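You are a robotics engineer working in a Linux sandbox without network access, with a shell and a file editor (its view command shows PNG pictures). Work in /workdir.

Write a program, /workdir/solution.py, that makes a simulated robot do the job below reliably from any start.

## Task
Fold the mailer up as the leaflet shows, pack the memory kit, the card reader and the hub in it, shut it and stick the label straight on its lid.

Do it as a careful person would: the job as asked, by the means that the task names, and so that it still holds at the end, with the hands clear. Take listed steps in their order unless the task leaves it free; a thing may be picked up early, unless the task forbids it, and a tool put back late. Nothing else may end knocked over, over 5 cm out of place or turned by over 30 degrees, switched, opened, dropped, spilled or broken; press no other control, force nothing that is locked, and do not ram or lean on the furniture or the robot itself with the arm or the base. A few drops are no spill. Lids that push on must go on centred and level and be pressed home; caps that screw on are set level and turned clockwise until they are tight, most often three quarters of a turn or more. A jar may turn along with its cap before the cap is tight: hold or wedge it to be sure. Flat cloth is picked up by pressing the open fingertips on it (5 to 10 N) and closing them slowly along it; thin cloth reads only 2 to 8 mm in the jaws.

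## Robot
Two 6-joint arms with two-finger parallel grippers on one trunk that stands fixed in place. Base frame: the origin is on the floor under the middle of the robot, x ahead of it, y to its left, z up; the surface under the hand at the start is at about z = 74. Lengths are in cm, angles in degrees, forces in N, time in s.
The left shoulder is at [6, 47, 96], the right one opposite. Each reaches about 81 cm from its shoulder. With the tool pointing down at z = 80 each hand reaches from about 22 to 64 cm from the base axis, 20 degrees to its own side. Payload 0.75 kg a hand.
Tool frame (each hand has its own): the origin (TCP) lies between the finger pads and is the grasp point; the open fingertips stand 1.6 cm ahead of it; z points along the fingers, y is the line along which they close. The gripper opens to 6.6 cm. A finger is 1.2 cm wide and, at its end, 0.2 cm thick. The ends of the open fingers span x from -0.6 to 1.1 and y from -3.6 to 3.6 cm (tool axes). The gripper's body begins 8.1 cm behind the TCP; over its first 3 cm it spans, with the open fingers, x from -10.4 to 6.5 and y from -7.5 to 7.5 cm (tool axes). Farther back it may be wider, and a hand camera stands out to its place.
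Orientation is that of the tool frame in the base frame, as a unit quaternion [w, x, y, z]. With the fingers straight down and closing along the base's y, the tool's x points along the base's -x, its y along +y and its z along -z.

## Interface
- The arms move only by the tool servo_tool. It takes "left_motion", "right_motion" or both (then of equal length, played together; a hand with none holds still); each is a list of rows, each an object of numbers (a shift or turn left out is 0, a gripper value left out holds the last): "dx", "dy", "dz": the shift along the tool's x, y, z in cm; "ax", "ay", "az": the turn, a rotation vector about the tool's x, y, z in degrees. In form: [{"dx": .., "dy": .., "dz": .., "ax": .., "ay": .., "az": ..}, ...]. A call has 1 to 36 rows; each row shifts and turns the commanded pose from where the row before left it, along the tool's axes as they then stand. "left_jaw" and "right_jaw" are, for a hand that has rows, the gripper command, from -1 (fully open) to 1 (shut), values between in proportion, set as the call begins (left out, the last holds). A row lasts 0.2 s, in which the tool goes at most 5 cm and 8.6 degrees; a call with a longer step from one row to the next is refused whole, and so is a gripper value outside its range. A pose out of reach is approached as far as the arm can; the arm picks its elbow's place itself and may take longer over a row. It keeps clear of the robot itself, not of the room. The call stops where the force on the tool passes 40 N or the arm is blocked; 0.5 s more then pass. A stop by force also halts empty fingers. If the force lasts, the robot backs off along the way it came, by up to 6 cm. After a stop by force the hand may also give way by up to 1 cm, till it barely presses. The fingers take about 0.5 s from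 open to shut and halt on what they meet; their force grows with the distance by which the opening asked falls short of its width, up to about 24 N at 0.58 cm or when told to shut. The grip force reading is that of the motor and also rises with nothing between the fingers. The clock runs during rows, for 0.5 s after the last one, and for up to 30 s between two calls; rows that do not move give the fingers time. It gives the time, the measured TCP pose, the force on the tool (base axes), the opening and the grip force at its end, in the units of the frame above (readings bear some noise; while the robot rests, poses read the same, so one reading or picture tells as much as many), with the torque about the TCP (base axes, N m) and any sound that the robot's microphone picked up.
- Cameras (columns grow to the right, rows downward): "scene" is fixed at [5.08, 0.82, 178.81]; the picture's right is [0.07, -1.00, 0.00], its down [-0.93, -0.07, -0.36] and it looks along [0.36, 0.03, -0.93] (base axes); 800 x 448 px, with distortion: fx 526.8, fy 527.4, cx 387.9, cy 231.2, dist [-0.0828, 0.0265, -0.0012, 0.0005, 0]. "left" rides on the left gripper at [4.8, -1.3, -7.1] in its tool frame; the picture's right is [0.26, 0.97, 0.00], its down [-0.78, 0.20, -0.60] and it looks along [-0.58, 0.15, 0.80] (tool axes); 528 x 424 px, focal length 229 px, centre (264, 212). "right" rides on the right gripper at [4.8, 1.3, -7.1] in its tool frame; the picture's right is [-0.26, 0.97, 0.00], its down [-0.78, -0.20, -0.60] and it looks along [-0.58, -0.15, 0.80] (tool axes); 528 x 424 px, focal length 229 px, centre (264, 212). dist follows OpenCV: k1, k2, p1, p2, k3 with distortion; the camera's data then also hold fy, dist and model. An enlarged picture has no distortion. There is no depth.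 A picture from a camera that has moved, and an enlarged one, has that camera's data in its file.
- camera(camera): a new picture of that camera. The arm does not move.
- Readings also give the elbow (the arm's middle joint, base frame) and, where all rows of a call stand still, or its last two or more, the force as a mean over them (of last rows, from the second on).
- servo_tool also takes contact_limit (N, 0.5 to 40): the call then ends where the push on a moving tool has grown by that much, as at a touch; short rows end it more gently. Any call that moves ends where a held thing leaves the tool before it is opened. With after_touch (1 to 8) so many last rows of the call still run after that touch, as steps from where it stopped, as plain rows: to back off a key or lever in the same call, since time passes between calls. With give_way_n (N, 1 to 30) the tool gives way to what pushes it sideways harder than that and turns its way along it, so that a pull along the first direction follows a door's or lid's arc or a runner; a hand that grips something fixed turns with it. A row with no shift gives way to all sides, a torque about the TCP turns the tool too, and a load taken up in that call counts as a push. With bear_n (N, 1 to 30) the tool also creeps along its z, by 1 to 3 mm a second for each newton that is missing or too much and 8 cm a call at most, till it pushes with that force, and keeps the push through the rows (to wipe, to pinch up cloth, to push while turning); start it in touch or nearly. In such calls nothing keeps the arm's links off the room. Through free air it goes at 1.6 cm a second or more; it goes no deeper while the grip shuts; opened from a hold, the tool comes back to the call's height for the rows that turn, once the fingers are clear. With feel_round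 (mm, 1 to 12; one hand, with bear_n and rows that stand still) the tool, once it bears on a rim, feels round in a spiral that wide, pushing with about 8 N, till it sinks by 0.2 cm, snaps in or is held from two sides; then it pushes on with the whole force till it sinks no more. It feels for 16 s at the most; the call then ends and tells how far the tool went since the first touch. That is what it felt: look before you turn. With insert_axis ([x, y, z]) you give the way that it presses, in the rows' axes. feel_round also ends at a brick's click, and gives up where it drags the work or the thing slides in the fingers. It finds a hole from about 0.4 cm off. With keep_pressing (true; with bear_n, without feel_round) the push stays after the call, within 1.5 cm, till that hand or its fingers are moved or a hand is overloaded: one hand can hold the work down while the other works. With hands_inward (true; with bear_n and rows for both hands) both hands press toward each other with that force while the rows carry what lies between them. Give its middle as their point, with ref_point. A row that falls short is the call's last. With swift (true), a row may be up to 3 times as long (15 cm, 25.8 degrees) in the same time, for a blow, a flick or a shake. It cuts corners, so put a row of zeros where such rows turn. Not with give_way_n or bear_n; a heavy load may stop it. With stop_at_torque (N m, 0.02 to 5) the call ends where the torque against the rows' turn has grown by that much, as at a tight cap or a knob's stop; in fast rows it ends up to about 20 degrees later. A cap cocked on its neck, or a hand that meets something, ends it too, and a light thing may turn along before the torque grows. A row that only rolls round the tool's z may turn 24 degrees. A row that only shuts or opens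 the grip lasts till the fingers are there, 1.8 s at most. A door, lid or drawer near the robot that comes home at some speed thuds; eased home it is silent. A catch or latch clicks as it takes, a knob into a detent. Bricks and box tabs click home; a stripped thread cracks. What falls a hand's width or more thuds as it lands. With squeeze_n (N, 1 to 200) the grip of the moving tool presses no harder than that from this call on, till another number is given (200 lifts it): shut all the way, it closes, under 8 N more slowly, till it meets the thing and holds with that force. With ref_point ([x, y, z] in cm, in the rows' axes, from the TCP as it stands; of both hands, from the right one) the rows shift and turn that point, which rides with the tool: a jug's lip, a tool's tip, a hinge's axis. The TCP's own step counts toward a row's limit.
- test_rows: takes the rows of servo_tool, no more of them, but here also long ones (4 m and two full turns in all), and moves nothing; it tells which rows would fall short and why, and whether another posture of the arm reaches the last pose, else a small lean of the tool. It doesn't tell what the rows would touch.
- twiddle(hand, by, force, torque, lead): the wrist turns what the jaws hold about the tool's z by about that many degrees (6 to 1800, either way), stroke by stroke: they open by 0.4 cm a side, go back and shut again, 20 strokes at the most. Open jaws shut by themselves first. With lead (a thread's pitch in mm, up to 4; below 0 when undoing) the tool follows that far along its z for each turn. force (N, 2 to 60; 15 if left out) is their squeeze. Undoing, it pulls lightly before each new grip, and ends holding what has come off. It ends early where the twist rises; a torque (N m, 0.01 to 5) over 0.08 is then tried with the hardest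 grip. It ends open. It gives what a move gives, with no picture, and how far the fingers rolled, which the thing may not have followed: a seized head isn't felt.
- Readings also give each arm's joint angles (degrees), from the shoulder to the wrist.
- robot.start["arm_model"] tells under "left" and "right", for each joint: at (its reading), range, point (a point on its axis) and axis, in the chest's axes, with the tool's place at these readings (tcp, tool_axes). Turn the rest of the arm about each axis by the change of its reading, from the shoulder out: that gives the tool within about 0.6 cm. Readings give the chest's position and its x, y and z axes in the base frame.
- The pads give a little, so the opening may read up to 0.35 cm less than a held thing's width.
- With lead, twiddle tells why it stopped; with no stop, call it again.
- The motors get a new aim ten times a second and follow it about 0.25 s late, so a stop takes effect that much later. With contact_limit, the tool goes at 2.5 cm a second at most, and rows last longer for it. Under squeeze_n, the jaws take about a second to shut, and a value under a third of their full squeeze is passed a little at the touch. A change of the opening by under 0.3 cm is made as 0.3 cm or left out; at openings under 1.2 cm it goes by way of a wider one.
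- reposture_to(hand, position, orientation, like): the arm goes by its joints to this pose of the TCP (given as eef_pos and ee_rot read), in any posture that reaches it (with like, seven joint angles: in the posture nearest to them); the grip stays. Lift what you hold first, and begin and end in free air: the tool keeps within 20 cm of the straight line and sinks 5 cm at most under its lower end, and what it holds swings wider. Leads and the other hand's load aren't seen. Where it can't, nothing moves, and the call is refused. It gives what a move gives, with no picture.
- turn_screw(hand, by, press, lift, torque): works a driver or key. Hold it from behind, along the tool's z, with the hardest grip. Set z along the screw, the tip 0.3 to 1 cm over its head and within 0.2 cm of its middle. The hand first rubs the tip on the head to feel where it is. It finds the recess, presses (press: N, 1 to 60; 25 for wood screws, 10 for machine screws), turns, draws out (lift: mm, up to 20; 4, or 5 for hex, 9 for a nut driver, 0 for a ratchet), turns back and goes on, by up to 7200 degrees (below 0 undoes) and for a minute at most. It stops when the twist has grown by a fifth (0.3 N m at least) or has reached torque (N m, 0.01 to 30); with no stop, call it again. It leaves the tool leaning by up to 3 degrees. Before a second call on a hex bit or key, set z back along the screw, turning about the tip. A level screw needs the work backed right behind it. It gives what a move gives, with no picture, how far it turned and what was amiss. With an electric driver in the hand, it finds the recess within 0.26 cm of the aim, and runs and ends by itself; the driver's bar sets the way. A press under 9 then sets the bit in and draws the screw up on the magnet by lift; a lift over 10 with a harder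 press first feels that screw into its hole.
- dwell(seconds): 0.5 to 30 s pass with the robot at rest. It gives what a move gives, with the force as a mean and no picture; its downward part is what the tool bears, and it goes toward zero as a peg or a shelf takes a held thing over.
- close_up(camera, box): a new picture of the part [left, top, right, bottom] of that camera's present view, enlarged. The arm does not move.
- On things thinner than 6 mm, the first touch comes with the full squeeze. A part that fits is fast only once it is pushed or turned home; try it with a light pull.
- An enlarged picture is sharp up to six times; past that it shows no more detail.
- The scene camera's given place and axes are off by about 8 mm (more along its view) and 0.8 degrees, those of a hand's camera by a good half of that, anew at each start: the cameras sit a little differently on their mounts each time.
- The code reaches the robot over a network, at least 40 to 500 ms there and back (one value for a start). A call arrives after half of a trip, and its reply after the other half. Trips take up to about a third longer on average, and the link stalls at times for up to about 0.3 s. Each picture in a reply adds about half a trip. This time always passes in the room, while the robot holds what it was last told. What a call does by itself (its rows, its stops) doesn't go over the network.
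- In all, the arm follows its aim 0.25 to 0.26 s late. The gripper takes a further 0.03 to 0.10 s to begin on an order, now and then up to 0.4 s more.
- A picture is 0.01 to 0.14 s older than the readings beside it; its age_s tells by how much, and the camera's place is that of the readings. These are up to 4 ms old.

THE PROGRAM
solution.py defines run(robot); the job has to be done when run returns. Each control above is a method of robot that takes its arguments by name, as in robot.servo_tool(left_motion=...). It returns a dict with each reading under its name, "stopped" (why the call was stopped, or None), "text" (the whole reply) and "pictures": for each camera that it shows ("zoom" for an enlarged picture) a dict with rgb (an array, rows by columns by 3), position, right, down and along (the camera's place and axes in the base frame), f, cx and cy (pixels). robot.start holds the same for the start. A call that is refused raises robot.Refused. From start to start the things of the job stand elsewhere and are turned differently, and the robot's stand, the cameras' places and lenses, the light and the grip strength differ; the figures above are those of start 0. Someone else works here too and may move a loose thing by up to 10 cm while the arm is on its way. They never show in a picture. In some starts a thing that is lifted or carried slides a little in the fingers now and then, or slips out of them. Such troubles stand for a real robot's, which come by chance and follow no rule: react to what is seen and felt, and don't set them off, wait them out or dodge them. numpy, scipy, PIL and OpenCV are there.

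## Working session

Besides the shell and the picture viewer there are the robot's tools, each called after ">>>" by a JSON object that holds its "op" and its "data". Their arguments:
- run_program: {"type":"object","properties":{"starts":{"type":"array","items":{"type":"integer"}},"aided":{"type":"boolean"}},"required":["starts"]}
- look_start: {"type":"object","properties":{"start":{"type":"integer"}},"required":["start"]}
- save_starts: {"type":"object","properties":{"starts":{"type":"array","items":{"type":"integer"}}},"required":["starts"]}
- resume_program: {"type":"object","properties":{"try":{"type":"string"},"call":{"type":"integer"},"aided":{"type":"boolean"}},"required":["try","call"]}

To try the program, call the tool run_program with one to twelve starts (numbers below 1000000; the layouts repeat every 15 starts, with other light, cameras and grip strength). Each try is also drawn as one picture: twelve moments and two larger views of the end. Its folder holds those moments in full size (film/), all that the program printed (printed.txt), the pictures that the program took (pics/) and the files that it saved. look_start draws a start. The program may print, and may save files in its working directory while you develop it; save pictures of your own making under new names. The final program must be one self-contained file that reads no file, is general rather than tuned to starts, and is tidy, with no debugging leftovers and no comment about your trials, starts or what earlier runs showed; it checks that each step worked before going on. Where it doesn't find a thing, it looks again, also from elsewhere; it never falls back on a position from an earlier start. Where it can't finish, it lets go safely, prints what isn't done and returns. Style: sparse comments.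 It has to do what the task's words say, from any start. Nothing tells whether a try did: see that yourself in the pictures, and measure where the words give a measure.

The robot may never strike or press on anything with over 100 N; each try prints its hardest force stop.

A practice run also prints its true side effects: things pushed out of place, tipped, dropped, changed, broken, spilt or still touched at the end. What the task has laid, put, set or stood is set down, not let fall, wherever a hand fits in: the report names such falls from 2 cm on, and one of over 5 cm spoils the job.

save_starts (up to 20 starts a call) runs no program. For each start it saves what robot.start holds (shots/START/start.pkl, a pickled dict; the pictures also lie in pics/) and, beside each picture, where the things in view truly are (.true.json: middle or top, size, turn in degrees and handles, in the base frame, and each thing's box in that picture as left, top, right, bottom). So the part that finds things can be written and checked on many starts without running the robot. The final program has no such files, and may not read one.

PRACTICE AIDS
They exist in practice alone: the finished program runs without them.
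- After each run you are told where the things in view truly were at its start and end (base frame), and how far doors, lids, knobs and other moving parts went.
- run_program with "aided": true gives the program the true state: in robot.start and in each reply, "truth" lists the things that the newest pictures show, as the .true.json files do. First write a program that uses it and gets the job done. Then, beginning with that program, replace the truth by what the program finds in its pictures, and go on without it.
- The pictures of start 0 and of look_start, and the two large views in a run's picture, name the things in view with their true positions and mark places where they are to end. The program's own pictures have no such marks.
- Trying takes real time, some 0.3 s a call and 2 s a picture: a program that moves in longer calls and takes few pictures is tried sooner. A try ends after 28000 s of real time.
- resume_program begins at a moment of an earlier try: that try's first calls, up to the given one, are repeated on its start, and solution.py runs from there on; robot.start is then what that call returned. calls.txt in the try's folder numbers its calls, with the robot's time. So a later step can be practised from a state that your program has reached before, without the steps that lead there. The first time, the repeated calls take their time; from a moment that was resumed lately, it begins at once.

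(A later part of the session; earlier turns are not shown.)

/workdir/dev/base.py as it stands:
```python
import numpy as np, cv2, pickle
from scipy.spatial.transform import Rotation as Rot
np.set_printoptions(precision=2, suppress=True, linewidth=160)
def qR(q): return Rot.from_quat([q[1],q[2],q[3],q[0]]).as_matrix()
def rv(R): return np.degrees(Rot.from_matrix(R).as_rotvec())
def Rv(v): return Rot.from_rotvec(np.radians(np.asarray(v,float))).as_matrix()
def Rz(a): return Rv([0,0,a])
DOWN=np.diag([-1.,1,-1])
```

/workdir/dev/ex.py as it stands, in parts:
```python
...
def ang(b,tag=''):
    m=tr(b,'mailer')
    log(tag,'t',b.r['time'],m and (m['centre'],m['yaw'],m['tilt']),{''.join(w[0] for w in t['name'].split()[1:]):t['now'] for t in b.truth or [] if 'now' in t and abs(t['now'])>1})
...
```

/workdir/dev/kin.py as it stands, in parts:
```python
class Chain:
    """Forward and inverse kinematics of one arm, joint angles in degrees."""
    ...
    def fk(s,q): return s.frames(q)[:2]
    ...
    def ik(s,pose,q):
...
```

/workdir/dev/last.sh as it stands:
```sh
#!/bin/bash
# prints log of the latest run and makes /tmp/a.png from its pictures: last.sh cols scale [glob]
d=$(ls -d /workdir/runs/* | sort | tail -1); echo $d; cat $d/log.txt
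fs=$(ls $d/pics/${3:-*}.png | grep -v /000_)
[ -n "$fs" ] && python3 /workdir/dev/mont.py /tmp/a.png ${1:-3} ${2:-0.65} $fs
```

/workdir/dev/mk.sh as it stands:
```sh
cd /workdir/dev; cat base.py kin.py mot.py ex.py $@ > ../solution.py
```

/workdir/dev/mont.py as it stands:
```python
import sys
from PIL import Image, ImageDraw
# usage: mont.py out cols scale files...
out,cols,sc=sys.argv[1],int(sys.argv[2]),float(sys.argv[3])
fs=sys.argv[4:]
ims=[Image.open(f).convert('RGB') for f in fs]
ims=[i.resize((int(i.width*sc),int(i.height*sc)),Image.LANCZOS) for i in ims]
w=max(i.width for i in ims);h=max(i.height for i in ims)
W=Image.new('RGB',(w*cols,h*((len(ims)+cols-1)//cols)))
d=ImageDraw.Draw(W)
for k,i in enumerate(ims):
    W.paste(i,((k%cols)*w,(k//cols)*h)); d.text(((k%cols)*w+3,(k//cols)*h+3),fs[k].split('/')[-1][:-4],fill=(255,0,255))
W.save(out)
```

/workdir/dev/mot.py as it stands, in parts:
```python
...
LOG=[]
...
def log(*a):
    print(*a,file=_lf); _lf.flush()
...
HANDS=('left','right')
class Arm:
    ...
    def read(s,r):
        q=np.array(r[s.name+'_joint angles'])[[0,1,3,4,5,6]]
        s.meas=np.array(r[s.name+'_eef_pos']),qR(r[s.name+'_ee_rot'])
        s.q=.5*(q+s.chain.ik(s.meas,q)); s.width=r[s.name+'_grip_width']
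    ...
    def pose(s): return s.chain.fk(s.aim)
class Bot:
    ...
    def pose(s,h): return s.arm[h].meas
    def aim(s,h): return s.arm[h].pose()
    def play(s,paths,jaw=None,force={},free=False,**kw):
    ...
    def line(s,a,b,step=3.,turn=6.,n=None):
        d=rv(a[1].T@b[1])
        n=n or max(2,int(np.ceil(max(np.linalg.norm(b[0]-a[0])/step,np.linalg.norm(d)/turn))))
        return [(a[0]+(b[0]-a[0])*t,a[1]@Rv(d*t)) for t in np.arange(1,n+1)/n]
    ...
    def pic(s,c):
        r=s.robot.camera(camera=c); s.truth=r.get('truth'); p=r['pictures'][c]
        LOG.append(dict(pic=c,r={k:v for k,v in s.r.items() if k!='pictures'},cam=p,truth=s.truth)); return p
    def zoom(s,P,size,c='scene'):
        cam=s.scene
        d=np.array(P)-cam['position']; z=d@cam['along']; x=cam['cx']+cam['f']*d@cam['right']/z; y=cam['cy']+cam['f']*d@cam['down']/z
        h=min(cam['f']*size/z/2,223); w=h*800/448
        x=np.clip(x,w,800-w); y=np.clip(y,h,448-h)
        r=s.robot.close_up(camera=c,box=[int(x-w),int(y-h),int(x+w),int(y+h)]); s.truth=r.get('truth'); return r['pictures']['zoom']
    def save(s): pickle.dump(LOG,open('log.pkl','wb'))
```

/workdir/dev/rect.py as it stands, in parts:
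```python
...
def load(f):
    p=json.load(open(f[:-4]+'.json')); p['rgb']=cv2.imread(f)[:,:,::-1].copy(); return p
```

View /tmp/a.png

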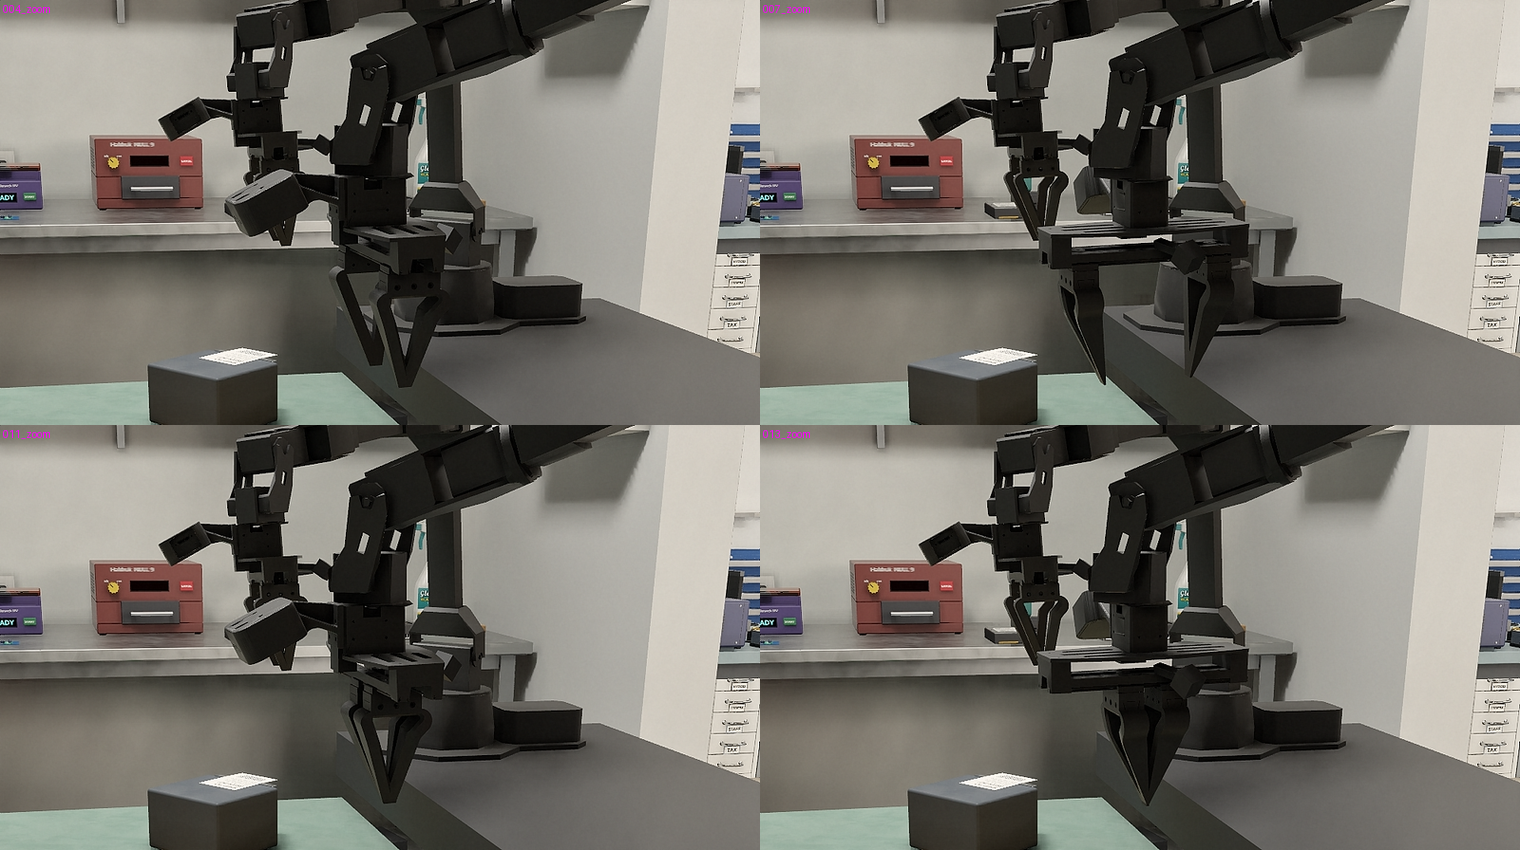

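```bash
cd /workdir
cat > dev/model.py <<'E'
def _half(side):
    m=lambda P:[(side*u,v) for u,v in P]; n='R' if side>0 else 'L'; ax=(0,-side,0)
    ear=[(8.99,5.75),(13.4,5.75),(13.87,6.2),(13.87,10.15),(11.3,11.55),(8.99,11.55)]
    return {'outer'+n:('floor',(side*9.33,0),ax,m([(9.33,-5.52),(15.84,-5.52),(15.84,5.52),(9.33,5.52)])),
            'top'+n:('outer'+n,(side*15.84,0),ax,m([(15.84,-5.2),(16.5,-5.1),(16.5,5.1),(15.84,5.2)])),
            'inner'+n:('top'+n,(side*16.5,0),ax,m([(16.5,-5.1),(22.7,-4.82),(22.7,4.82),(16.5,5.1)])),
            'earF'+n:('front',(side*8.99,0),ax,m([(u,-v) for u,v in ear])),
            'earB'+n:('back',(side*8.99,0),ax,m(ear)),
            'wing'+n:('lid',(side*8.14,0),ax,m([(8.14,12.2),(10.3,13),(12.2,14.5),(13.7,16.7),(13.7,19.7),(8.14,21.6)]))}
def _rect(u,v0,v1): return [(-u,v0),(u,v0),(u,v1),(-u,v1)]
PANELS={'floor':(None,(0,0),(1,0,0),_rect(9.33,-5.41,5.41)),
        'front':('floor',(0,-5.41),(-1,0,0),_rect(8.99,-11.8,-5.41)),
        'back':('floor',(0,5.41),(1,0,0),_rect(8.99,5.41,11.87)),
        'lid':('back',(0,11.87),(1,0,0),_rect(8.17,11.87,22.25)),
        'flap':('lid',(0,22.25),(1,0,0),[(-7.68,22.25),(7.68,22.25),(7.68,26.2),(7.1,27.6),(5.7,28.2),(-5.7,28.2),(-7.1,27.6),(-7.68,26.2)]),
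        **_half(1),**_half(-1)}
def panel_frames(ang):
    T={None:(np.eye(3),np.zeros(3))}
    for n,(par,h,ax,_) in PANELS.items():
        R,t=T[par]; S=cv2.Rodrigues(np.array(ax,float)*np.radians(ang.get(n,0)))[0]; h=np.array([*h,.15])
        T[n]=R@S,t+R@(h-S@h)
    return T
def on_panel(ang,n,u,v,w=.15):
    R,t=panel_frames(ang)[n]; return R@[u,v,w]+t
def _hull(a,b,step=.8):
    n=lambda d:np.linspace(0,1,int(d/step)+2)
    out=[]
    for t in n(abs(a[4]-b[4])):
        x0,x1,y0,y1,z=np.array(a)*(1-t)+np.array(b)*t
        out+=[(x0+(x1-x0)*i,y0+(y1-y0)*j,z) for i in n(x1-x0) for j in n(y1-y0) if t in(0,1) or i in(0,1) or j in (0,1)]
    return np.array(out)
def hand_parts(h,width):
    o=width/2; cy=-1.4 if h=='left' else 1.4
    f=np.vstack([_hull((-.6,.6,o,o+.2,1.6),(-2.5,2.5,o+.3,o+2.7,-4.7),.5),_hull((-2.5,2.5,o+.3,o+2.7,-4.7),(-1.8,1.8,o+.3,o+2.4,-8.1))])
    return {'f+':f,'f-':f*[1,-1,1],'rail':_hull((-2.2,2.2,-7.5,7.5,-8.1),(-3,3,-7.5,7.5,-11)),
            'cam':_hull((4.2,6.5,cy-1.2,cy+1.2,-6.6),(3,6.5,cy-1.2,cy+1.2,-9.2)),
            'mount':_hull((-9,-6,-2.2,2.2,-9.5),(-10.5,-2,-2.2,2.2,-14)),'wrist':_hull((-2.5,2.5,-2.5,2.5,-11),(-3,3,-3,3,-21),1.2)}
def panel_distance(P,ang):
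    out={}; T=panel_frames(ang)
    for n,(_,_,_,poly) in PANELS.items():
        R,t=T[n]; Q=(P-t)@R; A=np.array(poly,float); E=np.roll(A,-1,0)-A
        D=Q[:,None,:2]-A; k=np.clip((D*E).sum(2)/(E*E).sum(1),0,1); d=np.linalg.norm(D-k[...,None]*E,axis=2).min(1)
        c=D[...,0]*E[:,1]-D[...,1]*E[:,0]; d[(c>0).all(1)|(c<0).all(1)]=0
        out[n]=np.hypot(d,Q[:,2]-.15).min()-.15
    return out
E
cat > dev/plan.py <<'E'
# offline pose checks
import sys; sys.path.insert(0,'/workdir/dev')
for f in ('base','kin','model'): exec(open(f'/workdir/dev/{f}.py').read())
from scipy.spatial import cKDTree
ST=pickle.load(open('/workdir/shots/3/start.pkl','rb'))
CH={h:Chain(ST['arm_model'][h],np.array(ST['chest position'])) for h in('left','right')}
def check(ang,c=(36,4),yaw=-90,lim=1.5,**hands):
    # hands: left=(tcp in mailer frame, R, width)
    W={}; s=''
    for h,(p,R,w) in hands.items():
        parts={k:v@R.T+p for k,v in hand_parts(h,w).items()}; W[h]=np.vstack(list(parts.values()))
        G=Rz(yaw); pb=G@p+[*c,74]; q=CH[h].ik((pb,G@R),CH[h].at); e=np.linalg.norm(CH[h].fk(q)[0]-pb)
        s+=f' {h[0]}: q{q.round(0)}'+(f' SHORT {e:.1f}' if e>.05 else '')
        for k,v in parts.items():
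            s+=''.join(f' {k}/{n} {d:.1f}' for n,d in panel_distance(v,ang).items() if d<(lim if k[0]!='f' else .3))
            B=v@G.T+[*c,74]; d=np.maximum(B[:,0]-19,B[:,2]-84).min()
            if d<lim: s+=f' {k}/platform {d:.1f}'
            if k[0]!='f' and v[:,2].min()<3: s+=f' {k}/table {v[:,2].min():.1f}'
    if len(W)>1: s+=' hands %.1f'%cKDTree(W['left']).query(W['right'])[0].min()
    return s
E
python3 - <<'E'
import json
for s in (0,3,5): 
    t=json.load(open(f'/workdir/shots/{s}/pics/000_scene.true.json')); print([x['name'] for x in (t if isinstance(t,list) else t['things'])])
E
tail -30 runs/016_start3/printed.txt; ls runs/016_start3
```

```text
['mailer', 'memory kit', 'mailer inside', 'card reader', 'hub', 'label', 'mailer right wall top', 'mailer right outer wall', 'mailer right inner wall', 'mailer right front ear', 'mailer right back ear', 'order tray', 'mailer front wall', 'mailer left lid wing', 'mailer back wall', 'mailer left back ear']
['mailer', 'memory kit', 'mailer inside', 'card reader', 'hub', 'label', 'mailer right outer wall', 'mailer right wall top', 'mailer right inner wall', 'mailer right front ear', 'mailer right back ear', 'mailer left inner wall', 'mailer left wall top', 'order tray', 'mailer left back ear', 'mailer front wall']
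['mailer', 'memory kit', 'mailer inside', 'card reader', 'hub', 'label', 'mailer right outer wall', 'mailer right wall top', 'mailer right back ear', 'mailer right front ear', 'mailer right inner wall', 'mailer back wall', 'mailer front wall', 'mailer right lid wing', 'mailer lid', 'mailer left outer wall']
calls.txt
film
film.png
log.pkl
log.txt
pics
printed.txt
solution.py
```

```bash
cd /workdir; cat >> dev/model.py <<'E'
def ori(az,tu=0,tv=0):
    # fingers down, hand camera toward azimuth az, top leaning to +u by tu and to +v by tv
    return Rv([-tv,0,0])@Rv([0,tu,0])@Rz(az+180)@DOWN
def cs(a): return np.cos(np.radians(a)),np.sin(np.radians(a))
E
sed -i 's/base.py kin.py mot.py/base.py kin.py model.py mot.py/' dev/mk.sh
cat > /tmp/t.py <<'E'
exec(open('/workdir/dev/plan.py').read())
def at(pt,R,tip,w): return np.array(pt)-R@tip,R,w
for a in (0,20,45,70,90,110,130,150,175):
    c,s=cs(a); r=15.2 if a<=50 else 10.7
    if a<=90:
        e=np.array([11,5.41+15.2*c,.15+15.2*s]); d=np.interp(a,[0,50,90],[.2,.3,4.5]); pt=e-[0,0,d]
    else: pt=np.array([11,5.41+10.7*c,.15+10.7*s])+.15*np.array([0,s,-c])
    tv=np.interp(a,[0,30,90,175],[6,0,0,15])
    print(a,check({'back':a},left=at((-16.5,0,.3),ori(180,-25),[0,0,1.6],0),right=at(pt,ori(0,30,tv),[0,-3.3,1.6],6.6)))
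E
python3 /tmp/t.py
```

```text
0  l: q[  30.   28.  121.   52.   27. -107.] f+/outerL 0.3 f+/topL 0.0 f+/innerL -0.1 f-/outerL 0.3 f-/topL 0.0 f-/innerL -0.1 r: q[ 31.  63.  49.  33.  61. -72.] f+/wingR 0.0 f-/wingR -0.1 hands 26.1
20  l: q[  30.   28.  121.   52.   27. -107.] f+/outerL 0.3 f+/topL 0.0 f+/innerL -0.1 f-/outerL 0.3 f-/topL 0.0 f-/innerL -0.1 r: q[ 32.  53.  59.  32.  57. -73.] f-/wingR -0.1 hands 25.5
45  l: q[  30.   28.  121.   52.   27. -107.] f+/outerL 0.3 f+/topL 0.0 f+/innerL -0.1 f-/outerL 0.3 f-/topL 0.0 f-/innerL -0.1 r: q[ 34.  41.  72.  31.  54. -71.] f-/wingR -0.1 hands 24.6
70  l: q[  30.   28.  121.   52.   27. -107.] f+/outerL 0.3 f+/topL 0.0 f+/innerL -0.1 f-/outerL 0.3 f-/topL 0.0 f-/innerL -0.1 r: q[ 38.  31.  86.  32.  48. -71.] f-/wingR -0.0 hands 23.6
90  l: q[  30.   28.  121.   52.   27. -107.] f+/outerL 0.3 f+/topL 0.0 f+/innerL -0.1 f-/outerL 0.3 f-/topL 0.0 f-/innerL -0.1 r: q[ 42.  26.  98.  35.  40. -72.] f-/wingR -0.1 hands 23.1
110  l: q[  30.   28.  121.   52.   27. -107.] f+/outerL 0.3 f+/topL 0.0 f+/innerL -0.1 f-/outerL 0.3 f-/topL 0.0 f-/innerL -0.1 mount/wingL 0.2 r: q[ 44.  24. 103.  38.  40. -71.] f-/wingR -0.1 hands 23.0
130  l: q[  30.   28.  121.   52.   27. -107.] f+/outerL 0.3 f+/topL 0.0 f+/innerL -0.1 f-/outerL 0.3 f-/topL 0.0 f-/innerL -0.1 r: q[ 47.  24. 107.  42.  39. -73.] f-/wingR -0.1 hands 22.6
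150  l: q[  30.   28.  121.   52.   27. -107.] f+/outerL 0.3 f+/topL 0.0 f+/innerL -0.1 f-/outerL 0.3 f-/topL 0.0 f-/innerL -0.1 r: q[ 48.  26. 110.  49.  37. -77.] f-/wingR -0.1 hands 22.3
175  l: q[  30.   28.  121.   52.   27. -107.] f+/outerL 0.3 f+/topL 0.0 f+/innerL -0.1 f-/outerL 0.3 f-/topL 0.0 f-/innerL -0.1 r: q[ 48.  33. 110.  57.  37. -85.] f-/wingR -0.1 hands 21.8
```

```bash
cd /workdir; sed -n '/^def run/,$p' runs/015_start3/solution.py; cat runs/015_start3/log.txt | cut -c1-220; sed -n '/^def run/,$p' runs/014_start3/solution.py; sed -n '/^def run/,$p' runs/009_start3/solution.py
```

```text
def run(robot):
    b=resume(robot,'014'); F=Fr([35.5,11.3],-86.7)
    def look(tag):
        b.pic('right'); ang(b,tag); log('   ',*where(b,F,'right')[:2]); m=tr(b,'mailer'); return m
    tip=np.array((0,-3.3,1.6)); b.arm['right'].tip=tip
    T=lambda a:Rv([0,a,0])@D0
    Rf=lambda a:T(-26+(a-30)*.2)
    for a0,a1 in ((30,50),(50,70),(70,90)):
        arc(b,F,'right',(16.1,0,.1),(1,0,0),6.4,a0,a1,Rf,5,4); look(' %d'%a1)
    b.go(right=F.tool((18,0,10),T(0),tip),step=.5,force=dict(right=[0,0,0])); look(' back')
    robot.dwell(seconds=10); look('wait')
    b.save()
 50 t 21.2 ([35.5, 11.3, 74.1], -87.0, 0) {'riw': 32.0, 'rwt': 12.3}
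    [20.96  0.45  4.91] [20.21 -0.    5.  ]
 70 t 23.6 ([35.5, 11.3, 74.1], -87.0, 0) {'riw': 63.7, 'rwt': 6.2}
    [18.74  0.41  6.34] [18.29 -0.    6.11]
 90 t 26.0 ([35.5, 11.3, 74.1], -87.0, 0) {'riw': 87.6, 'rwt': 3.8}
    [16.4   0.41  6.74] [16.1 -0.   6.5]
 back t 29.1 ([35.5, 11.3, 74.1], -87.0, 0) {'riw': 43.6}
    [18.   -0.03  9.82] [18. -0. 10.]
wait t 29.1 ([35.5, 11.3, 74.1], -87.0, 0) {'riw': 43.6}
    [18.   -0.03  9.82] [18. -0. 10.]
def run(robot):
    b=Bot(robot); F=Fr([35.4,11.3],-86.7)
    def look(tag):
        b.pic('right'); ang(b,tag); log('   ',*where(b,F,'right')[:2]); m=tr(b,'mailer'); return m
    RL=Rv([0,-20,0])@D0
    tip=np.array((0,-3.3,1.6)); b.arm['right'].tip=tip
    T=lambda a:Rv([0,a,0])@D0
    b.go(left=F.tool((-3,0,12),RL),right=F.tool((23.5,0,12),T(3),tip),jaw=dict(left=1),free=True)
    for z in (7,3,1.5):
        b.go(left=F.tool((-3,0,z),RL),right=F.tool((23.5,0,z),T(3),tip),free=True,step=1)
    b.go(left=F.tool((-3,0,.3),RL),step=.4); b.press(left=(0,0,-15))
    for name,Rf,f in (('V1',lambda a:T(4-a),5),('V2',lambda a:T(4),5),('V3',lambda a:T(15),5),('V5',lambda a:T(40),3)):
        b.go(right=F.tool((24,0,2),Rf(0),tip),step=1,free=True)
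        b.go(right=F.tool((23.5,0,-.15),Rf(0),tip),step=.5)
        b.go(right=F.tool((22.3,0,-.15),Rf(0),tip),step=.3,force=dict(right=F.R@[-f,0,0]))
        for a0,a1 in ((0,15),(15,30)):
            arc(b,F,'right',(16.1,0,-.15),(1,0,0),6.2,a0,a1,Rf,f,3); look(name+' %d'%a1)
        b.go(right=F.tool((24.5,0,3),Rf(0),tip),step=.5,force=dict(right=[0,0,0])); look(' back')
        b.go(right=F.tool((24.5,0,6),T(30),tip),step=1); b.go(right=F.tool((21,0,6),T(30),tip),step=1); b.go(right=F.tool((21,0,.3),T(30),tip),step=1); b.go(right=F.tool((23,0,3),T(30),tip),step=1)
    b.save()
def run(robot):
    import os
    print(os.getcwd(), os.path.exists('/workdir/NOTES.md'))
    b=Bot(robot); F=Fr([35.4,11.3],-86.7)
    look=lambda tag:(b.pic('right'),ang(b,tag),log('   ',*where(b,F,'right')))
    RL=Rv([0,-20,0])@D0
    RR=Rv([0,40,0])@D0; tip=np.array((0,-3.4,1.6)); b.arm['right'].tip=tip
    b.go(left=F.tool((-3,0,12),RL),right=F.tool((23.5,0,12),RR,tip),jaw=dict(left=1),free=True)
    for z in (7,3,1.5):
        b.go(left=F.tool((-3,0,z),RL),right=F.tool((23.5,0,z),RR,tip),free=True,step=1)
    b.go(left=F.tool((-3,0,.3),RL),right=F.tool((23.5,0,-.1),RR,tip),step=.4)
    b.press(left=(0,0,-20),right=(0,0,-1))
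    look('down')
    b.go(right=F.tool((22.3,0,-.1),RR,tip),step=.3,force=dict(right=F.R@[-6,0,-1])); look('push')
    for z in (.4,1,2,3):
        b.go(right=F.tool((22.3-z*.3,0,z),RR,tip),step=.2,force=dict(right=F.R@[-6,0,0] if z<.5 else [0,0,0])); look('lift')
    b.save()
```

```bash
cd /workdir; cat > dev/ex.py <<'E'
def tr(b,name):
    for t in b.truth or []:
        if t['name']==name: return t
SHORT={'front wall':'front','back wall':'back','lid':'lid'}
for _s,_n in(('left','L'),('right','R')):
    SHORT.update({_s+' outer wall':'outer'+_n,_s+' wall top':'top'+_n,_s+' inner wall':'inner'+_n,_s+' front ear':'earF'+_n,_s+' back ear':'earB'+_n,_s+' lid wing':'wing'+_n})
class Fr:
    def __init__(s,c,yaw): s.c=np.array([c[0],c[1],74.]); s.R=Rz(yaw); s.yaw=yaw
    def p(s,u,v,w): return s.c+s.R@[u,v,w]
    def tool(s,pt,R,tip=(0,0,1.6)):
        R=s.R@R; return s.p(*pt)-R@np.array(tip),R
def resume(robot,run_dir):
    import glob
    L=pickle.load(open(glob.glob('/workdir/runs/%s*/log.pkl'%run_dir)[0],'rb'))
    b=Bot.__new__(Bot); b.robot=robot; b.r=robot.start
    st=pickle.load(open('/workdir/shots/%s/start.pkl'%glob.glob('/workdir/runs/%s*'%run_dir)[0].split('start')[-1],'rb'))
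    b.arm={h:Arm(h,st) for h in HANDS}; b.scene=st['pictures']['scene']
    L=[l for l in L if 'arm' in l and l['r']['time']<=robot.start.get('time',1e9)+.01]; l=L[-1]
    for h,a in b.arm.items():
        a.aim,a.slip,a.force,a.cmd,_=l['arm'][h]; a.read(l['r'])
    b.r=l['r']; LOG.append(l)
    return b
class X:
    def __init__(s,robot,run=None):
        s.b=resume(robot,run) if run else Bot(robot); s.robot=robot; s.ang={}; s.F=Fr([36,4],-90); s.n=0
        if run:
            import glob
            try: s.ang=[l for l in pickle.load(open(glob.glob('/workdir/runs/%s*/log.pkl'%run)[0],'rb')) if 'ang' in l and l['t']<=s.b.r['time']+.01][-1]['ang']
            except IndexError: pass
    def look(s,tag='',cam=None,update=True,size=34,at=(0,0,4)):
        b=s.b
        if cam: b.pic(cam)
        else: b.zoom(s.F.p(*at),size)
        m=tr(b,'mailer'); new={SHORT.get(t['name'][7:],t['name'][7:].split()[-1]):t['now'] for t in b.truth or [] if 'now' in t}
        s.ang={**s.ang,**new}; LOG.append(dict(ang=s.ang,t=b.r['time']))
        if m and update: s.F=Fr(m['centre'],m['yaw'])
        log(tag,'t%.1f'%b.r['time'],m and (m['centre'],m['yaw'],m['tilt']),' '.join('%s=%.0f'%kv for kv in new.items() if abs(kv[1])>1.5),'|',*[h[0]+str(s.err(h).round(1)) for h in HANDS])
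    def err(s,h):
        a=s.b.arm[h]; p,S=a.meas; q,T=a.pose(); return s.F.R.T@(p+S@a.tip-q-T@a.tip)
    def tip(s,**t):
        for h,y in t.items(): s.b.arm[h].tip=np.array([0,y,1.6])
    def at(s,h):
        p,R=s.b.aim(h); return s.F.R.T@(p+R@s.b.arm[h].tip-s.F.c),s.F.R.T@R
    def mv(s,step=3.,jaw=None,force={},free=False,turn=6.,kw={},**to):
        # each hand: list of (tip point, R) waypoints in the mailer frame
        segs=max(len(v) if isinstance(v,list) else 1 for v in to.values()); cur={h:s.at(h) for h in to}; paths={h:[] for h in to}
        for i in range(segs):
            nxt={h:(v[min(i,len(v)-1)] if isinstance(v,list) else v) for h,v in to.items()}
            nxt={h:(np.array(v[0],float),cur[h][1] if v[1] is None else v[1]) for h,v in nxt.items()}
            n=max(max(1 if segs>1 else 2,int(np.ceil(max(np.linalg.norm(nxt[h][0]-cur[h][0])/step,np.linalg.norm(rv(cur[h][1].T@nxt[h][1]))/turn)))) for h in to)
            for h in to: paths[h]+=[s.F.tool(p,R,s.b.arm[h].tip) for p,R in s.b.line(cur[h],nxt[h],n=n)]
            cur=nxt
        return s.b.play(paths,jaw,{h:s.F.R@np.array(f,float) for h,f in force.items()},free,**kw)
    def path(s,h,fn,A,**kw):
        P=[fn(a) for a in A]
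        return s.b.play({h:[s.F.tool(p[0],p[1],s.b.arm[h].tip) for p in P]},force={h:[s.F.R@np.array(p[2],float) for p in P]},**kw)
    def land(s,step=1,**to):
        for z in (5,2,.8): s.mv(free=True,step=2 if z==5 else step,**{h:(np.add(p,[0,0,z]),R) for h,(p,R) in to.items()})
        s.mv(step=.4,**to)
def rng_(a,b,step): return np.linspace(a,b,int(np.ceil(abs(b-a)/step))+1)[1:]
E
cat > dev/e6.py <<'E'
def run(robot):
    x=X(robot); b=x.b
    x.mv(left=((-25,0,25),ori(180,-25)),right=((25,0,25),ori(0,25)),jaw=dict(left=1,right=1),free=True)
    x.look('start',size=60)
    P=dict(left=((-12,0,.3),ori(180,-25)),right=((12,0,.3),ori(0,25)))
    x.land(**P); x.mv(force=dict(left=(0,0,-7),right=(0,0,-7)),**P)
    x.F=Fr([36.5,4],-90); x.mv(step=.8,**P); x.look('dragged',size=60)
    x.mv(force=dict(left=(0,0,0),right=(0,0,0)),left=((-12,0,4),None),right=((12,0,4),None),step=1)
    x.look('up',size=60); x.tip(right=-3.3)
    x.mv(left=((-18,0,6),ori(180,-33)),right=((11,22,6),ori(0,30,9)),jaw=dict(right=-1),free=True)
    x.land(left=((-18,0,.5),ori(180,-33)),right=((11.2,21.8,.2),ori(0,30,9)))
    x.mv(force=dict(left=(0,0,-15)),left=((-18,0,.5),None))
    x.mv(step=.3,right=((11,20.2,.2),None),force=dict(right=(0,-3,0))); x.look('touch',update=False)
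    def f(a):
        c,s=cs(a); tv=np.interp(a,[0,30,90,175],[9,0,0,15]); F=np.interp(a,[0,40,70],[3,3,0])
        if a<=90: pt=np.array([11,5.41+14.9*c,.3+14.9*s])-[0,0,np.interp(a,[0,50,90],[.1,.3,4.4])]
        else: pt=np.array([11,5.41+10.7*c,.15+10.7*s])+.15*np.array([0,s,-c])
        return pt,ori(0,30,tv),(0,-F*c,-F*s)
    try:
        for a0,a1 in ((0,12),(12,40),(40,90),(90,135),(135,160),(160,175)):
            x.path('right',f,rng_(a0,a1,1.5 if a0==0 else 3)); x.look('back %d'%a1,update=False)
            if x.ang.get('back',99)<a1-25 or a1==12 and x.ang.get('back',9)<4: return
        x.path('right',f,rng_(175,90,5)); x.mv(right=((16,14,12),None)); x.look('rest')
    finally: b.save()
E
sh dev/mk.sh e6.py
```

```text
(no output)
```

>>> {"op": "run_program", "data": {"starts": [3], "aided": true}}

```text
start 3: the program ran to its end; ended at 32 s after 21 calls; force stops 0; side effects: post mailer left inner is still touched; picture: runs/018_start3/film.png
truly, at the start (base frame, cm): mailer middle [35.4, 11.3, 74.1], turned -87.0 degrees; memory kit middle [45.4, 42.0, 75.2], turned 82.0 degrees; mailer inside top [35.8, 11.3, 74.3], turned -87.0 degrees; card reader middle [52.9, 40.9, 75.2], turned 82.0 degrees; hub middle [60.5, 39.9, 75.2], turned 82.0 degrees; label middle [32.9, -32.3, 81.5], turned -95.0 degrees; mailer right outer wall middle [35.9, -1.3, 74.1], turned to -0.0 degrees (shut 90.0, open 0.0); mailer right wall top middle [36.1, -4.8, 74.1], turned to 0.0 degrees (shut 90.0, open 0.0); mailer right inner wall middle [36.2, -8.4, 74.1], turned to 0.0 degrees (shut 90.0, open 0.0); mailer right front ear middle [27.4, -0.4, 74.1], turned to -0.0 degrees (shut 90.0, open 0.0); mailer right back ear middle [44.4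, 0.3, 74.1], turned to 0.0 degrees (shut 90.0, open 0.0); mailer left inner wall middle [34.5, 31.0, 74.1], turned to 0.0 degrees (shut 90.0, open 0.0); mailer left wall top middle [34.6, 27.5, 74.1], turned to 0.0 degrees (shut 90.0, open 0.0); order tray middle [52.9, 40.9, 74.4], turned 82.0 degrees; mailer left back ear middle [43.3, 23.1, 74.1], turned to 0.0 degrees (shut 90.0, open 0.0); mailer front wall middle [26.7, 10.9, 74.1], turned to 0.0 degrees (shut 90.0, open 0.0)
truly, at the end (base frame, cm): mailer middle [37.0, 4.6, 74.2], turned -92.0 degrees; memory kit middle [45.4, 42.0, 75.2], turned 82.0 degrees; mailer inside top [37.4, 4.6, 74.3], turned -92.0 degrees; card reader middle [52.9, 40.9, 75.2], turned 82.0 degrees; hub middle [60.5, 39.9, 75.2], turned 82.0 degrees; label middle [32.9, -32.3, 81.5], turned -95.0 degrees; mailer left inner wall middle [37.8, 24.3, 74.1], turned to 0.2 degrees (shut 90.0, open 0.0); mailer left wall top middle [37.6, 20.8, 74.1], turned to -0.2 degrees (shut 90.0, open 0.0); mailer right lid wing middle [53.8, -6.7, 74.2], turned to 0.0 degrees (shut 90.0, open 0.0); mailer left outer wall middle [37.5, 17.2, 74.2], turned to -0.0 degrees (shut 90.0, open 0.0); mailer right back ear middle [45.1, -7.1, 74.2], turned to 0.0 degrees (shut 90.0, open 0.0); mailer left back ear middle [46.0, 15.6, 74.2], turned to 0.1 degrees (shut 90.0, open 0.0); mailer left front ear middle [29.0, 16.3, 74.2], turned to 0.0 degrees (shut 90.0, open 0.0); mailer lid middle [54.2, 3.9, 74.2], turned to -0.0 degrees (shut 90.0, open 0.0); mailer back wall middle [45.7, 4.3, 74.2], turned to -0.0 degrees (shut 90.0, open 0.0); mailer tuck flap middle [62.3, 3.6, 74.2], turned to 0.0 degrees (shut 90.0, open 0.0)
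truly, parts that move: mailer right outer wall turns from 90 (shut) to 0 (open) degrees: -0 at the start, -0 to -0 on the way, -0 at the end; mailer right wall top turns from 90 (shut) to 0 (open) degrees: 0 at the start, 0 to 0.1 on the way, 0.1 at the end; mailer right inner wall turns from 90 (shut) to 0 (open) degrees: 0 at the start, 0 to 0 on the way, -0 at the end; mailer right front ear turns from 90 (shut) to 0 (open) degrees: -0 at the start, -0 to -0 on the way, 0 at the end; mailer right back ear turns from 90 (shut) to 0 (open) degrees: 0 at the start, 0 to 0 on the way, 0 at the end; mailer left inner wall turns from 90 (shut) to 0 (open) degrees: 0 at the start, 0 to 0.2 on the way, 0.2 at the end; mailer left wall top turns from 90 (shut) to 0 (open) degrees: 0 at the start, -0.2 to 0.2 on the way, -0.2 at the end; mailer left back ear turns from 90 (shut) to 0 (open) degrees: 0 at the start, 0 to 0.1 on the way, 0.1 at the end
```

```bash
cd /workdir; dev/last.sh 3 0.6
```

```text
/workdir/runs/018_start3
start t3.9 ([35.4, 11.3, 74.1], -87.0, 0)  | l[-0.  -0.1 -0.5] r[-0.   0.  -0.5]
dragged t16.0 ([37.1, 4.8, 74.1], -92.0, 0)  | l[-0.5  1.   0.4] r[-0.3 -0.2  0.3]
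up t17.9 ([37.0, 4.6, 74.2], -92.0, 0)  | l[0.  0.2 0.1] r[ 0.3  0.1 -0. ]
touch t28.9 ([37.0, 4.6, 74.2], -92.0, 0)  | l[0.1 0.4 0.3] r[ 0.1  0.1 -0.1]
back 12 t31.6 ([37.0, 4.6, 74.2], -92.0, 0)  | l[0.1 0.4 0.3] r[-0.7 -1.3 -1. ]
```

View /tmp/a.png

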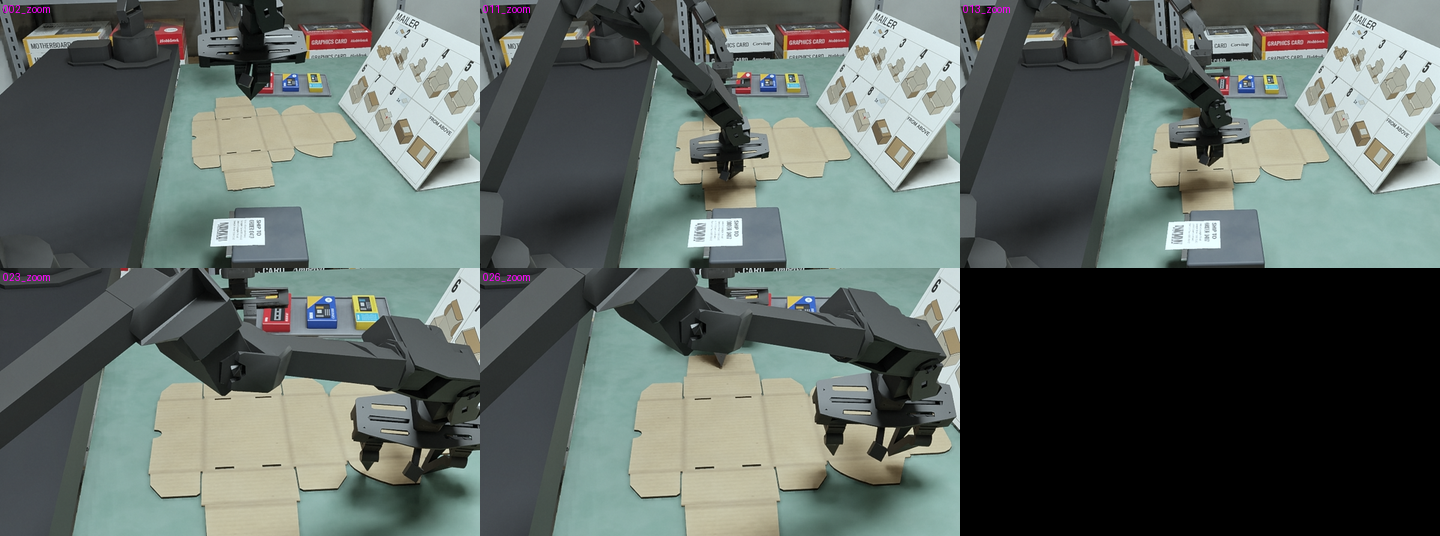

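```bash
cd /workdir
python3 - <<'E'
import pickle,numpy as np,cv2,json,sys
sys.path.insert(0,'dev'); from rect import *
np.set_printoptions(precision=2,suppress=True)
ims=[]
for s in range(15):
    st=pickle.load(open(f'shots/{s}/start.pkl','rb')); out=''
    t=json.load(open(f'shots/{s}/pics/000_scene.true.json')); m=[x for x in t if x['name']=='mailer'][0] if isinstance(t,list) else [x for x in t['things'] if x['name']=='mailer'][0]
    for c in('scene','left','right'):
        im=cv2.blur(st['pictures'][c]['rgb'].astype(np.float32),(3,3))+8; L=np.log(im); a=L[...,0]-L[...,1]; b=L[...,2]-L[...,1]; ok=im[...,1]>50
        g=ok&(a<-.1)&(b>-.3)&(b<.1); k=ok&(a>.05)&(a<.35)&(b<-.1)&(b>-.45)
        out+=f' | {c[0]} mat {np.median(a[g]):.2f} {np.median(b[g]):.2f} {np.median(im[g][:,1]):.0f}'+(f' card {np.median(a[k]):.2f} {np.median(b[k]):.2f} {np.median(im[k][:,1]):.0f}' if k.sum()>2000 else ' '*20)
    print(s,out)
    if s<9: ims.append(np.hstack([st['pictures'][c]['rgb'] for c in('left','right')]))
cv2.imwrite('/tmp/a.png',cv2.resize(np.vstack([np.hstack(ims[i:i+3]) for i in(0,3,6)]),None,fx=.48,fy=.48,interpolation=cv2.INTER_AREA)[...,::-1])
print(st['pictures']['left'].keys(),st['pictures']['scene'].keys())
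E
```

```text
0  | s mat -0.12 -0.07 166 card 0.14 -0.20 165 | l mat -0.14 -0.08 160 card 0.12 -0.19 181 | r mat -0.14 -0.05 156 card 0.12 -0.18 151
1  | s mat -0.16 -0.04 181 card 0.08 -0.15 162 | l mat -0.16 -0.07 165 card 0.10 -0.17 193 | r mat -0.16 -0.06 177 card 0.10 -0.18 184
2  | s mat -0.13 -0.09 161 card 0.10 -0.19 160 | l mat -0.15 -0.07 182 card 0.10 -0.17 196 | r mat -0.15 -0.05 175 card 0.09 -0.17 184
3  | s mat -0.21 -0.04 188 card 0.07 -0.21 134 | l mat -0.14 -0.09 157 card 0.12 -0.19 180 | r mat -0.14 -0.08 195 card 0.10 -0.21 192
4  | s mat -0.14 -0.10 169 card 0.09 -0.20 148 | l mat -0.16 -0.08 165 card 0.09 -0.19 192 | r mat -0.13 -0.10 168 card 0.13 -0.23 171
5  | s mat -0.11 -0.09 154 card 0.13 -0.19 148 | l mat -0.19 -0.05 153 card 0.08 -0.16 181 | r mat -0.11 -0.11 157 card 0.16 -0.24 157
6  | s mat -0.12 -0.11 138 card 0.13 -0.17 190 | l mat -0.13 -0.07 188 card 0.09 -0.16 206 | r mat -0.14 -0.05 195 card 0.08 -0.17 197
7  | s mat -0.14 -0.09 187 card 0.10 -0.20 181 | l mat -0.16 -0.10 165 card 0.10 -0.21 189 | r mat -0.13 -0.08 178 card 0.11 -0.20 179
8  | s mat -0.12 -0.05 175 card 0.11 -0.15 181 | l mat -0.13 -0.09 134 card 0.13 -0.19 167 | r mat -0.16 -0.06 172 card 0.09 -0.17 192
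9  | s mat -0.11 -0.10 168 card 0.14 -0.20 169 | l mat -0.16 -0.08 158 card 0.10 -0.18 181 | r mat -0.13 -0.09 178 card 0.13 -0.21 181
10  | s mat -0.11 -0.06 205 card 0.09 -0.15 171 | l mat -0.16 -0.04 165 card 0.08 -0.16 152 | r mat -0.16 -0.06 208 card 0.07 -0.17 211
11  | s mat -0.17 -0.06 178 card 0.08 -0.17 187 | l mat -0.16 -0.08 163 card 0.10 -0.19 184 | r mat -0.13 -0.08 149 card 0.13 -0.21 152
12  | s mat -0.14 -0.09 187 card 0.09 -0.19 181 | l mat -0.13 -0.10 156 card 0.12 -0.20 169 | r mat -0.12 -0.08 175 card 0.13 -0.21 175
13  | s mat -0.26 -0.09 157 card 0.09 -0.13 112 | l mat -0.11 -0.14 153 card 0.12 -0.22 189 | r mat -0.10 -0.16 141 card 0.11 -0.19 172
14  | s mat -0.15 -0.08 171 card 0.08 -0.18 177 | l mat -0.11 -0.15 173 card 0.11 -0.23 111 | r mat -0.11 -0.14 139 card 0.15 -0.23 170
dict_keys(['position', 'right', 'down', 'along', 'f', 'cx', 'cy', 'age_s', 'rgb']) dict_keys(['position', 'right', 'down', 'along', 'f', 'cx', 'cy', 'fy', 'dist', 'model', 'age_s', 'rgb'])
```

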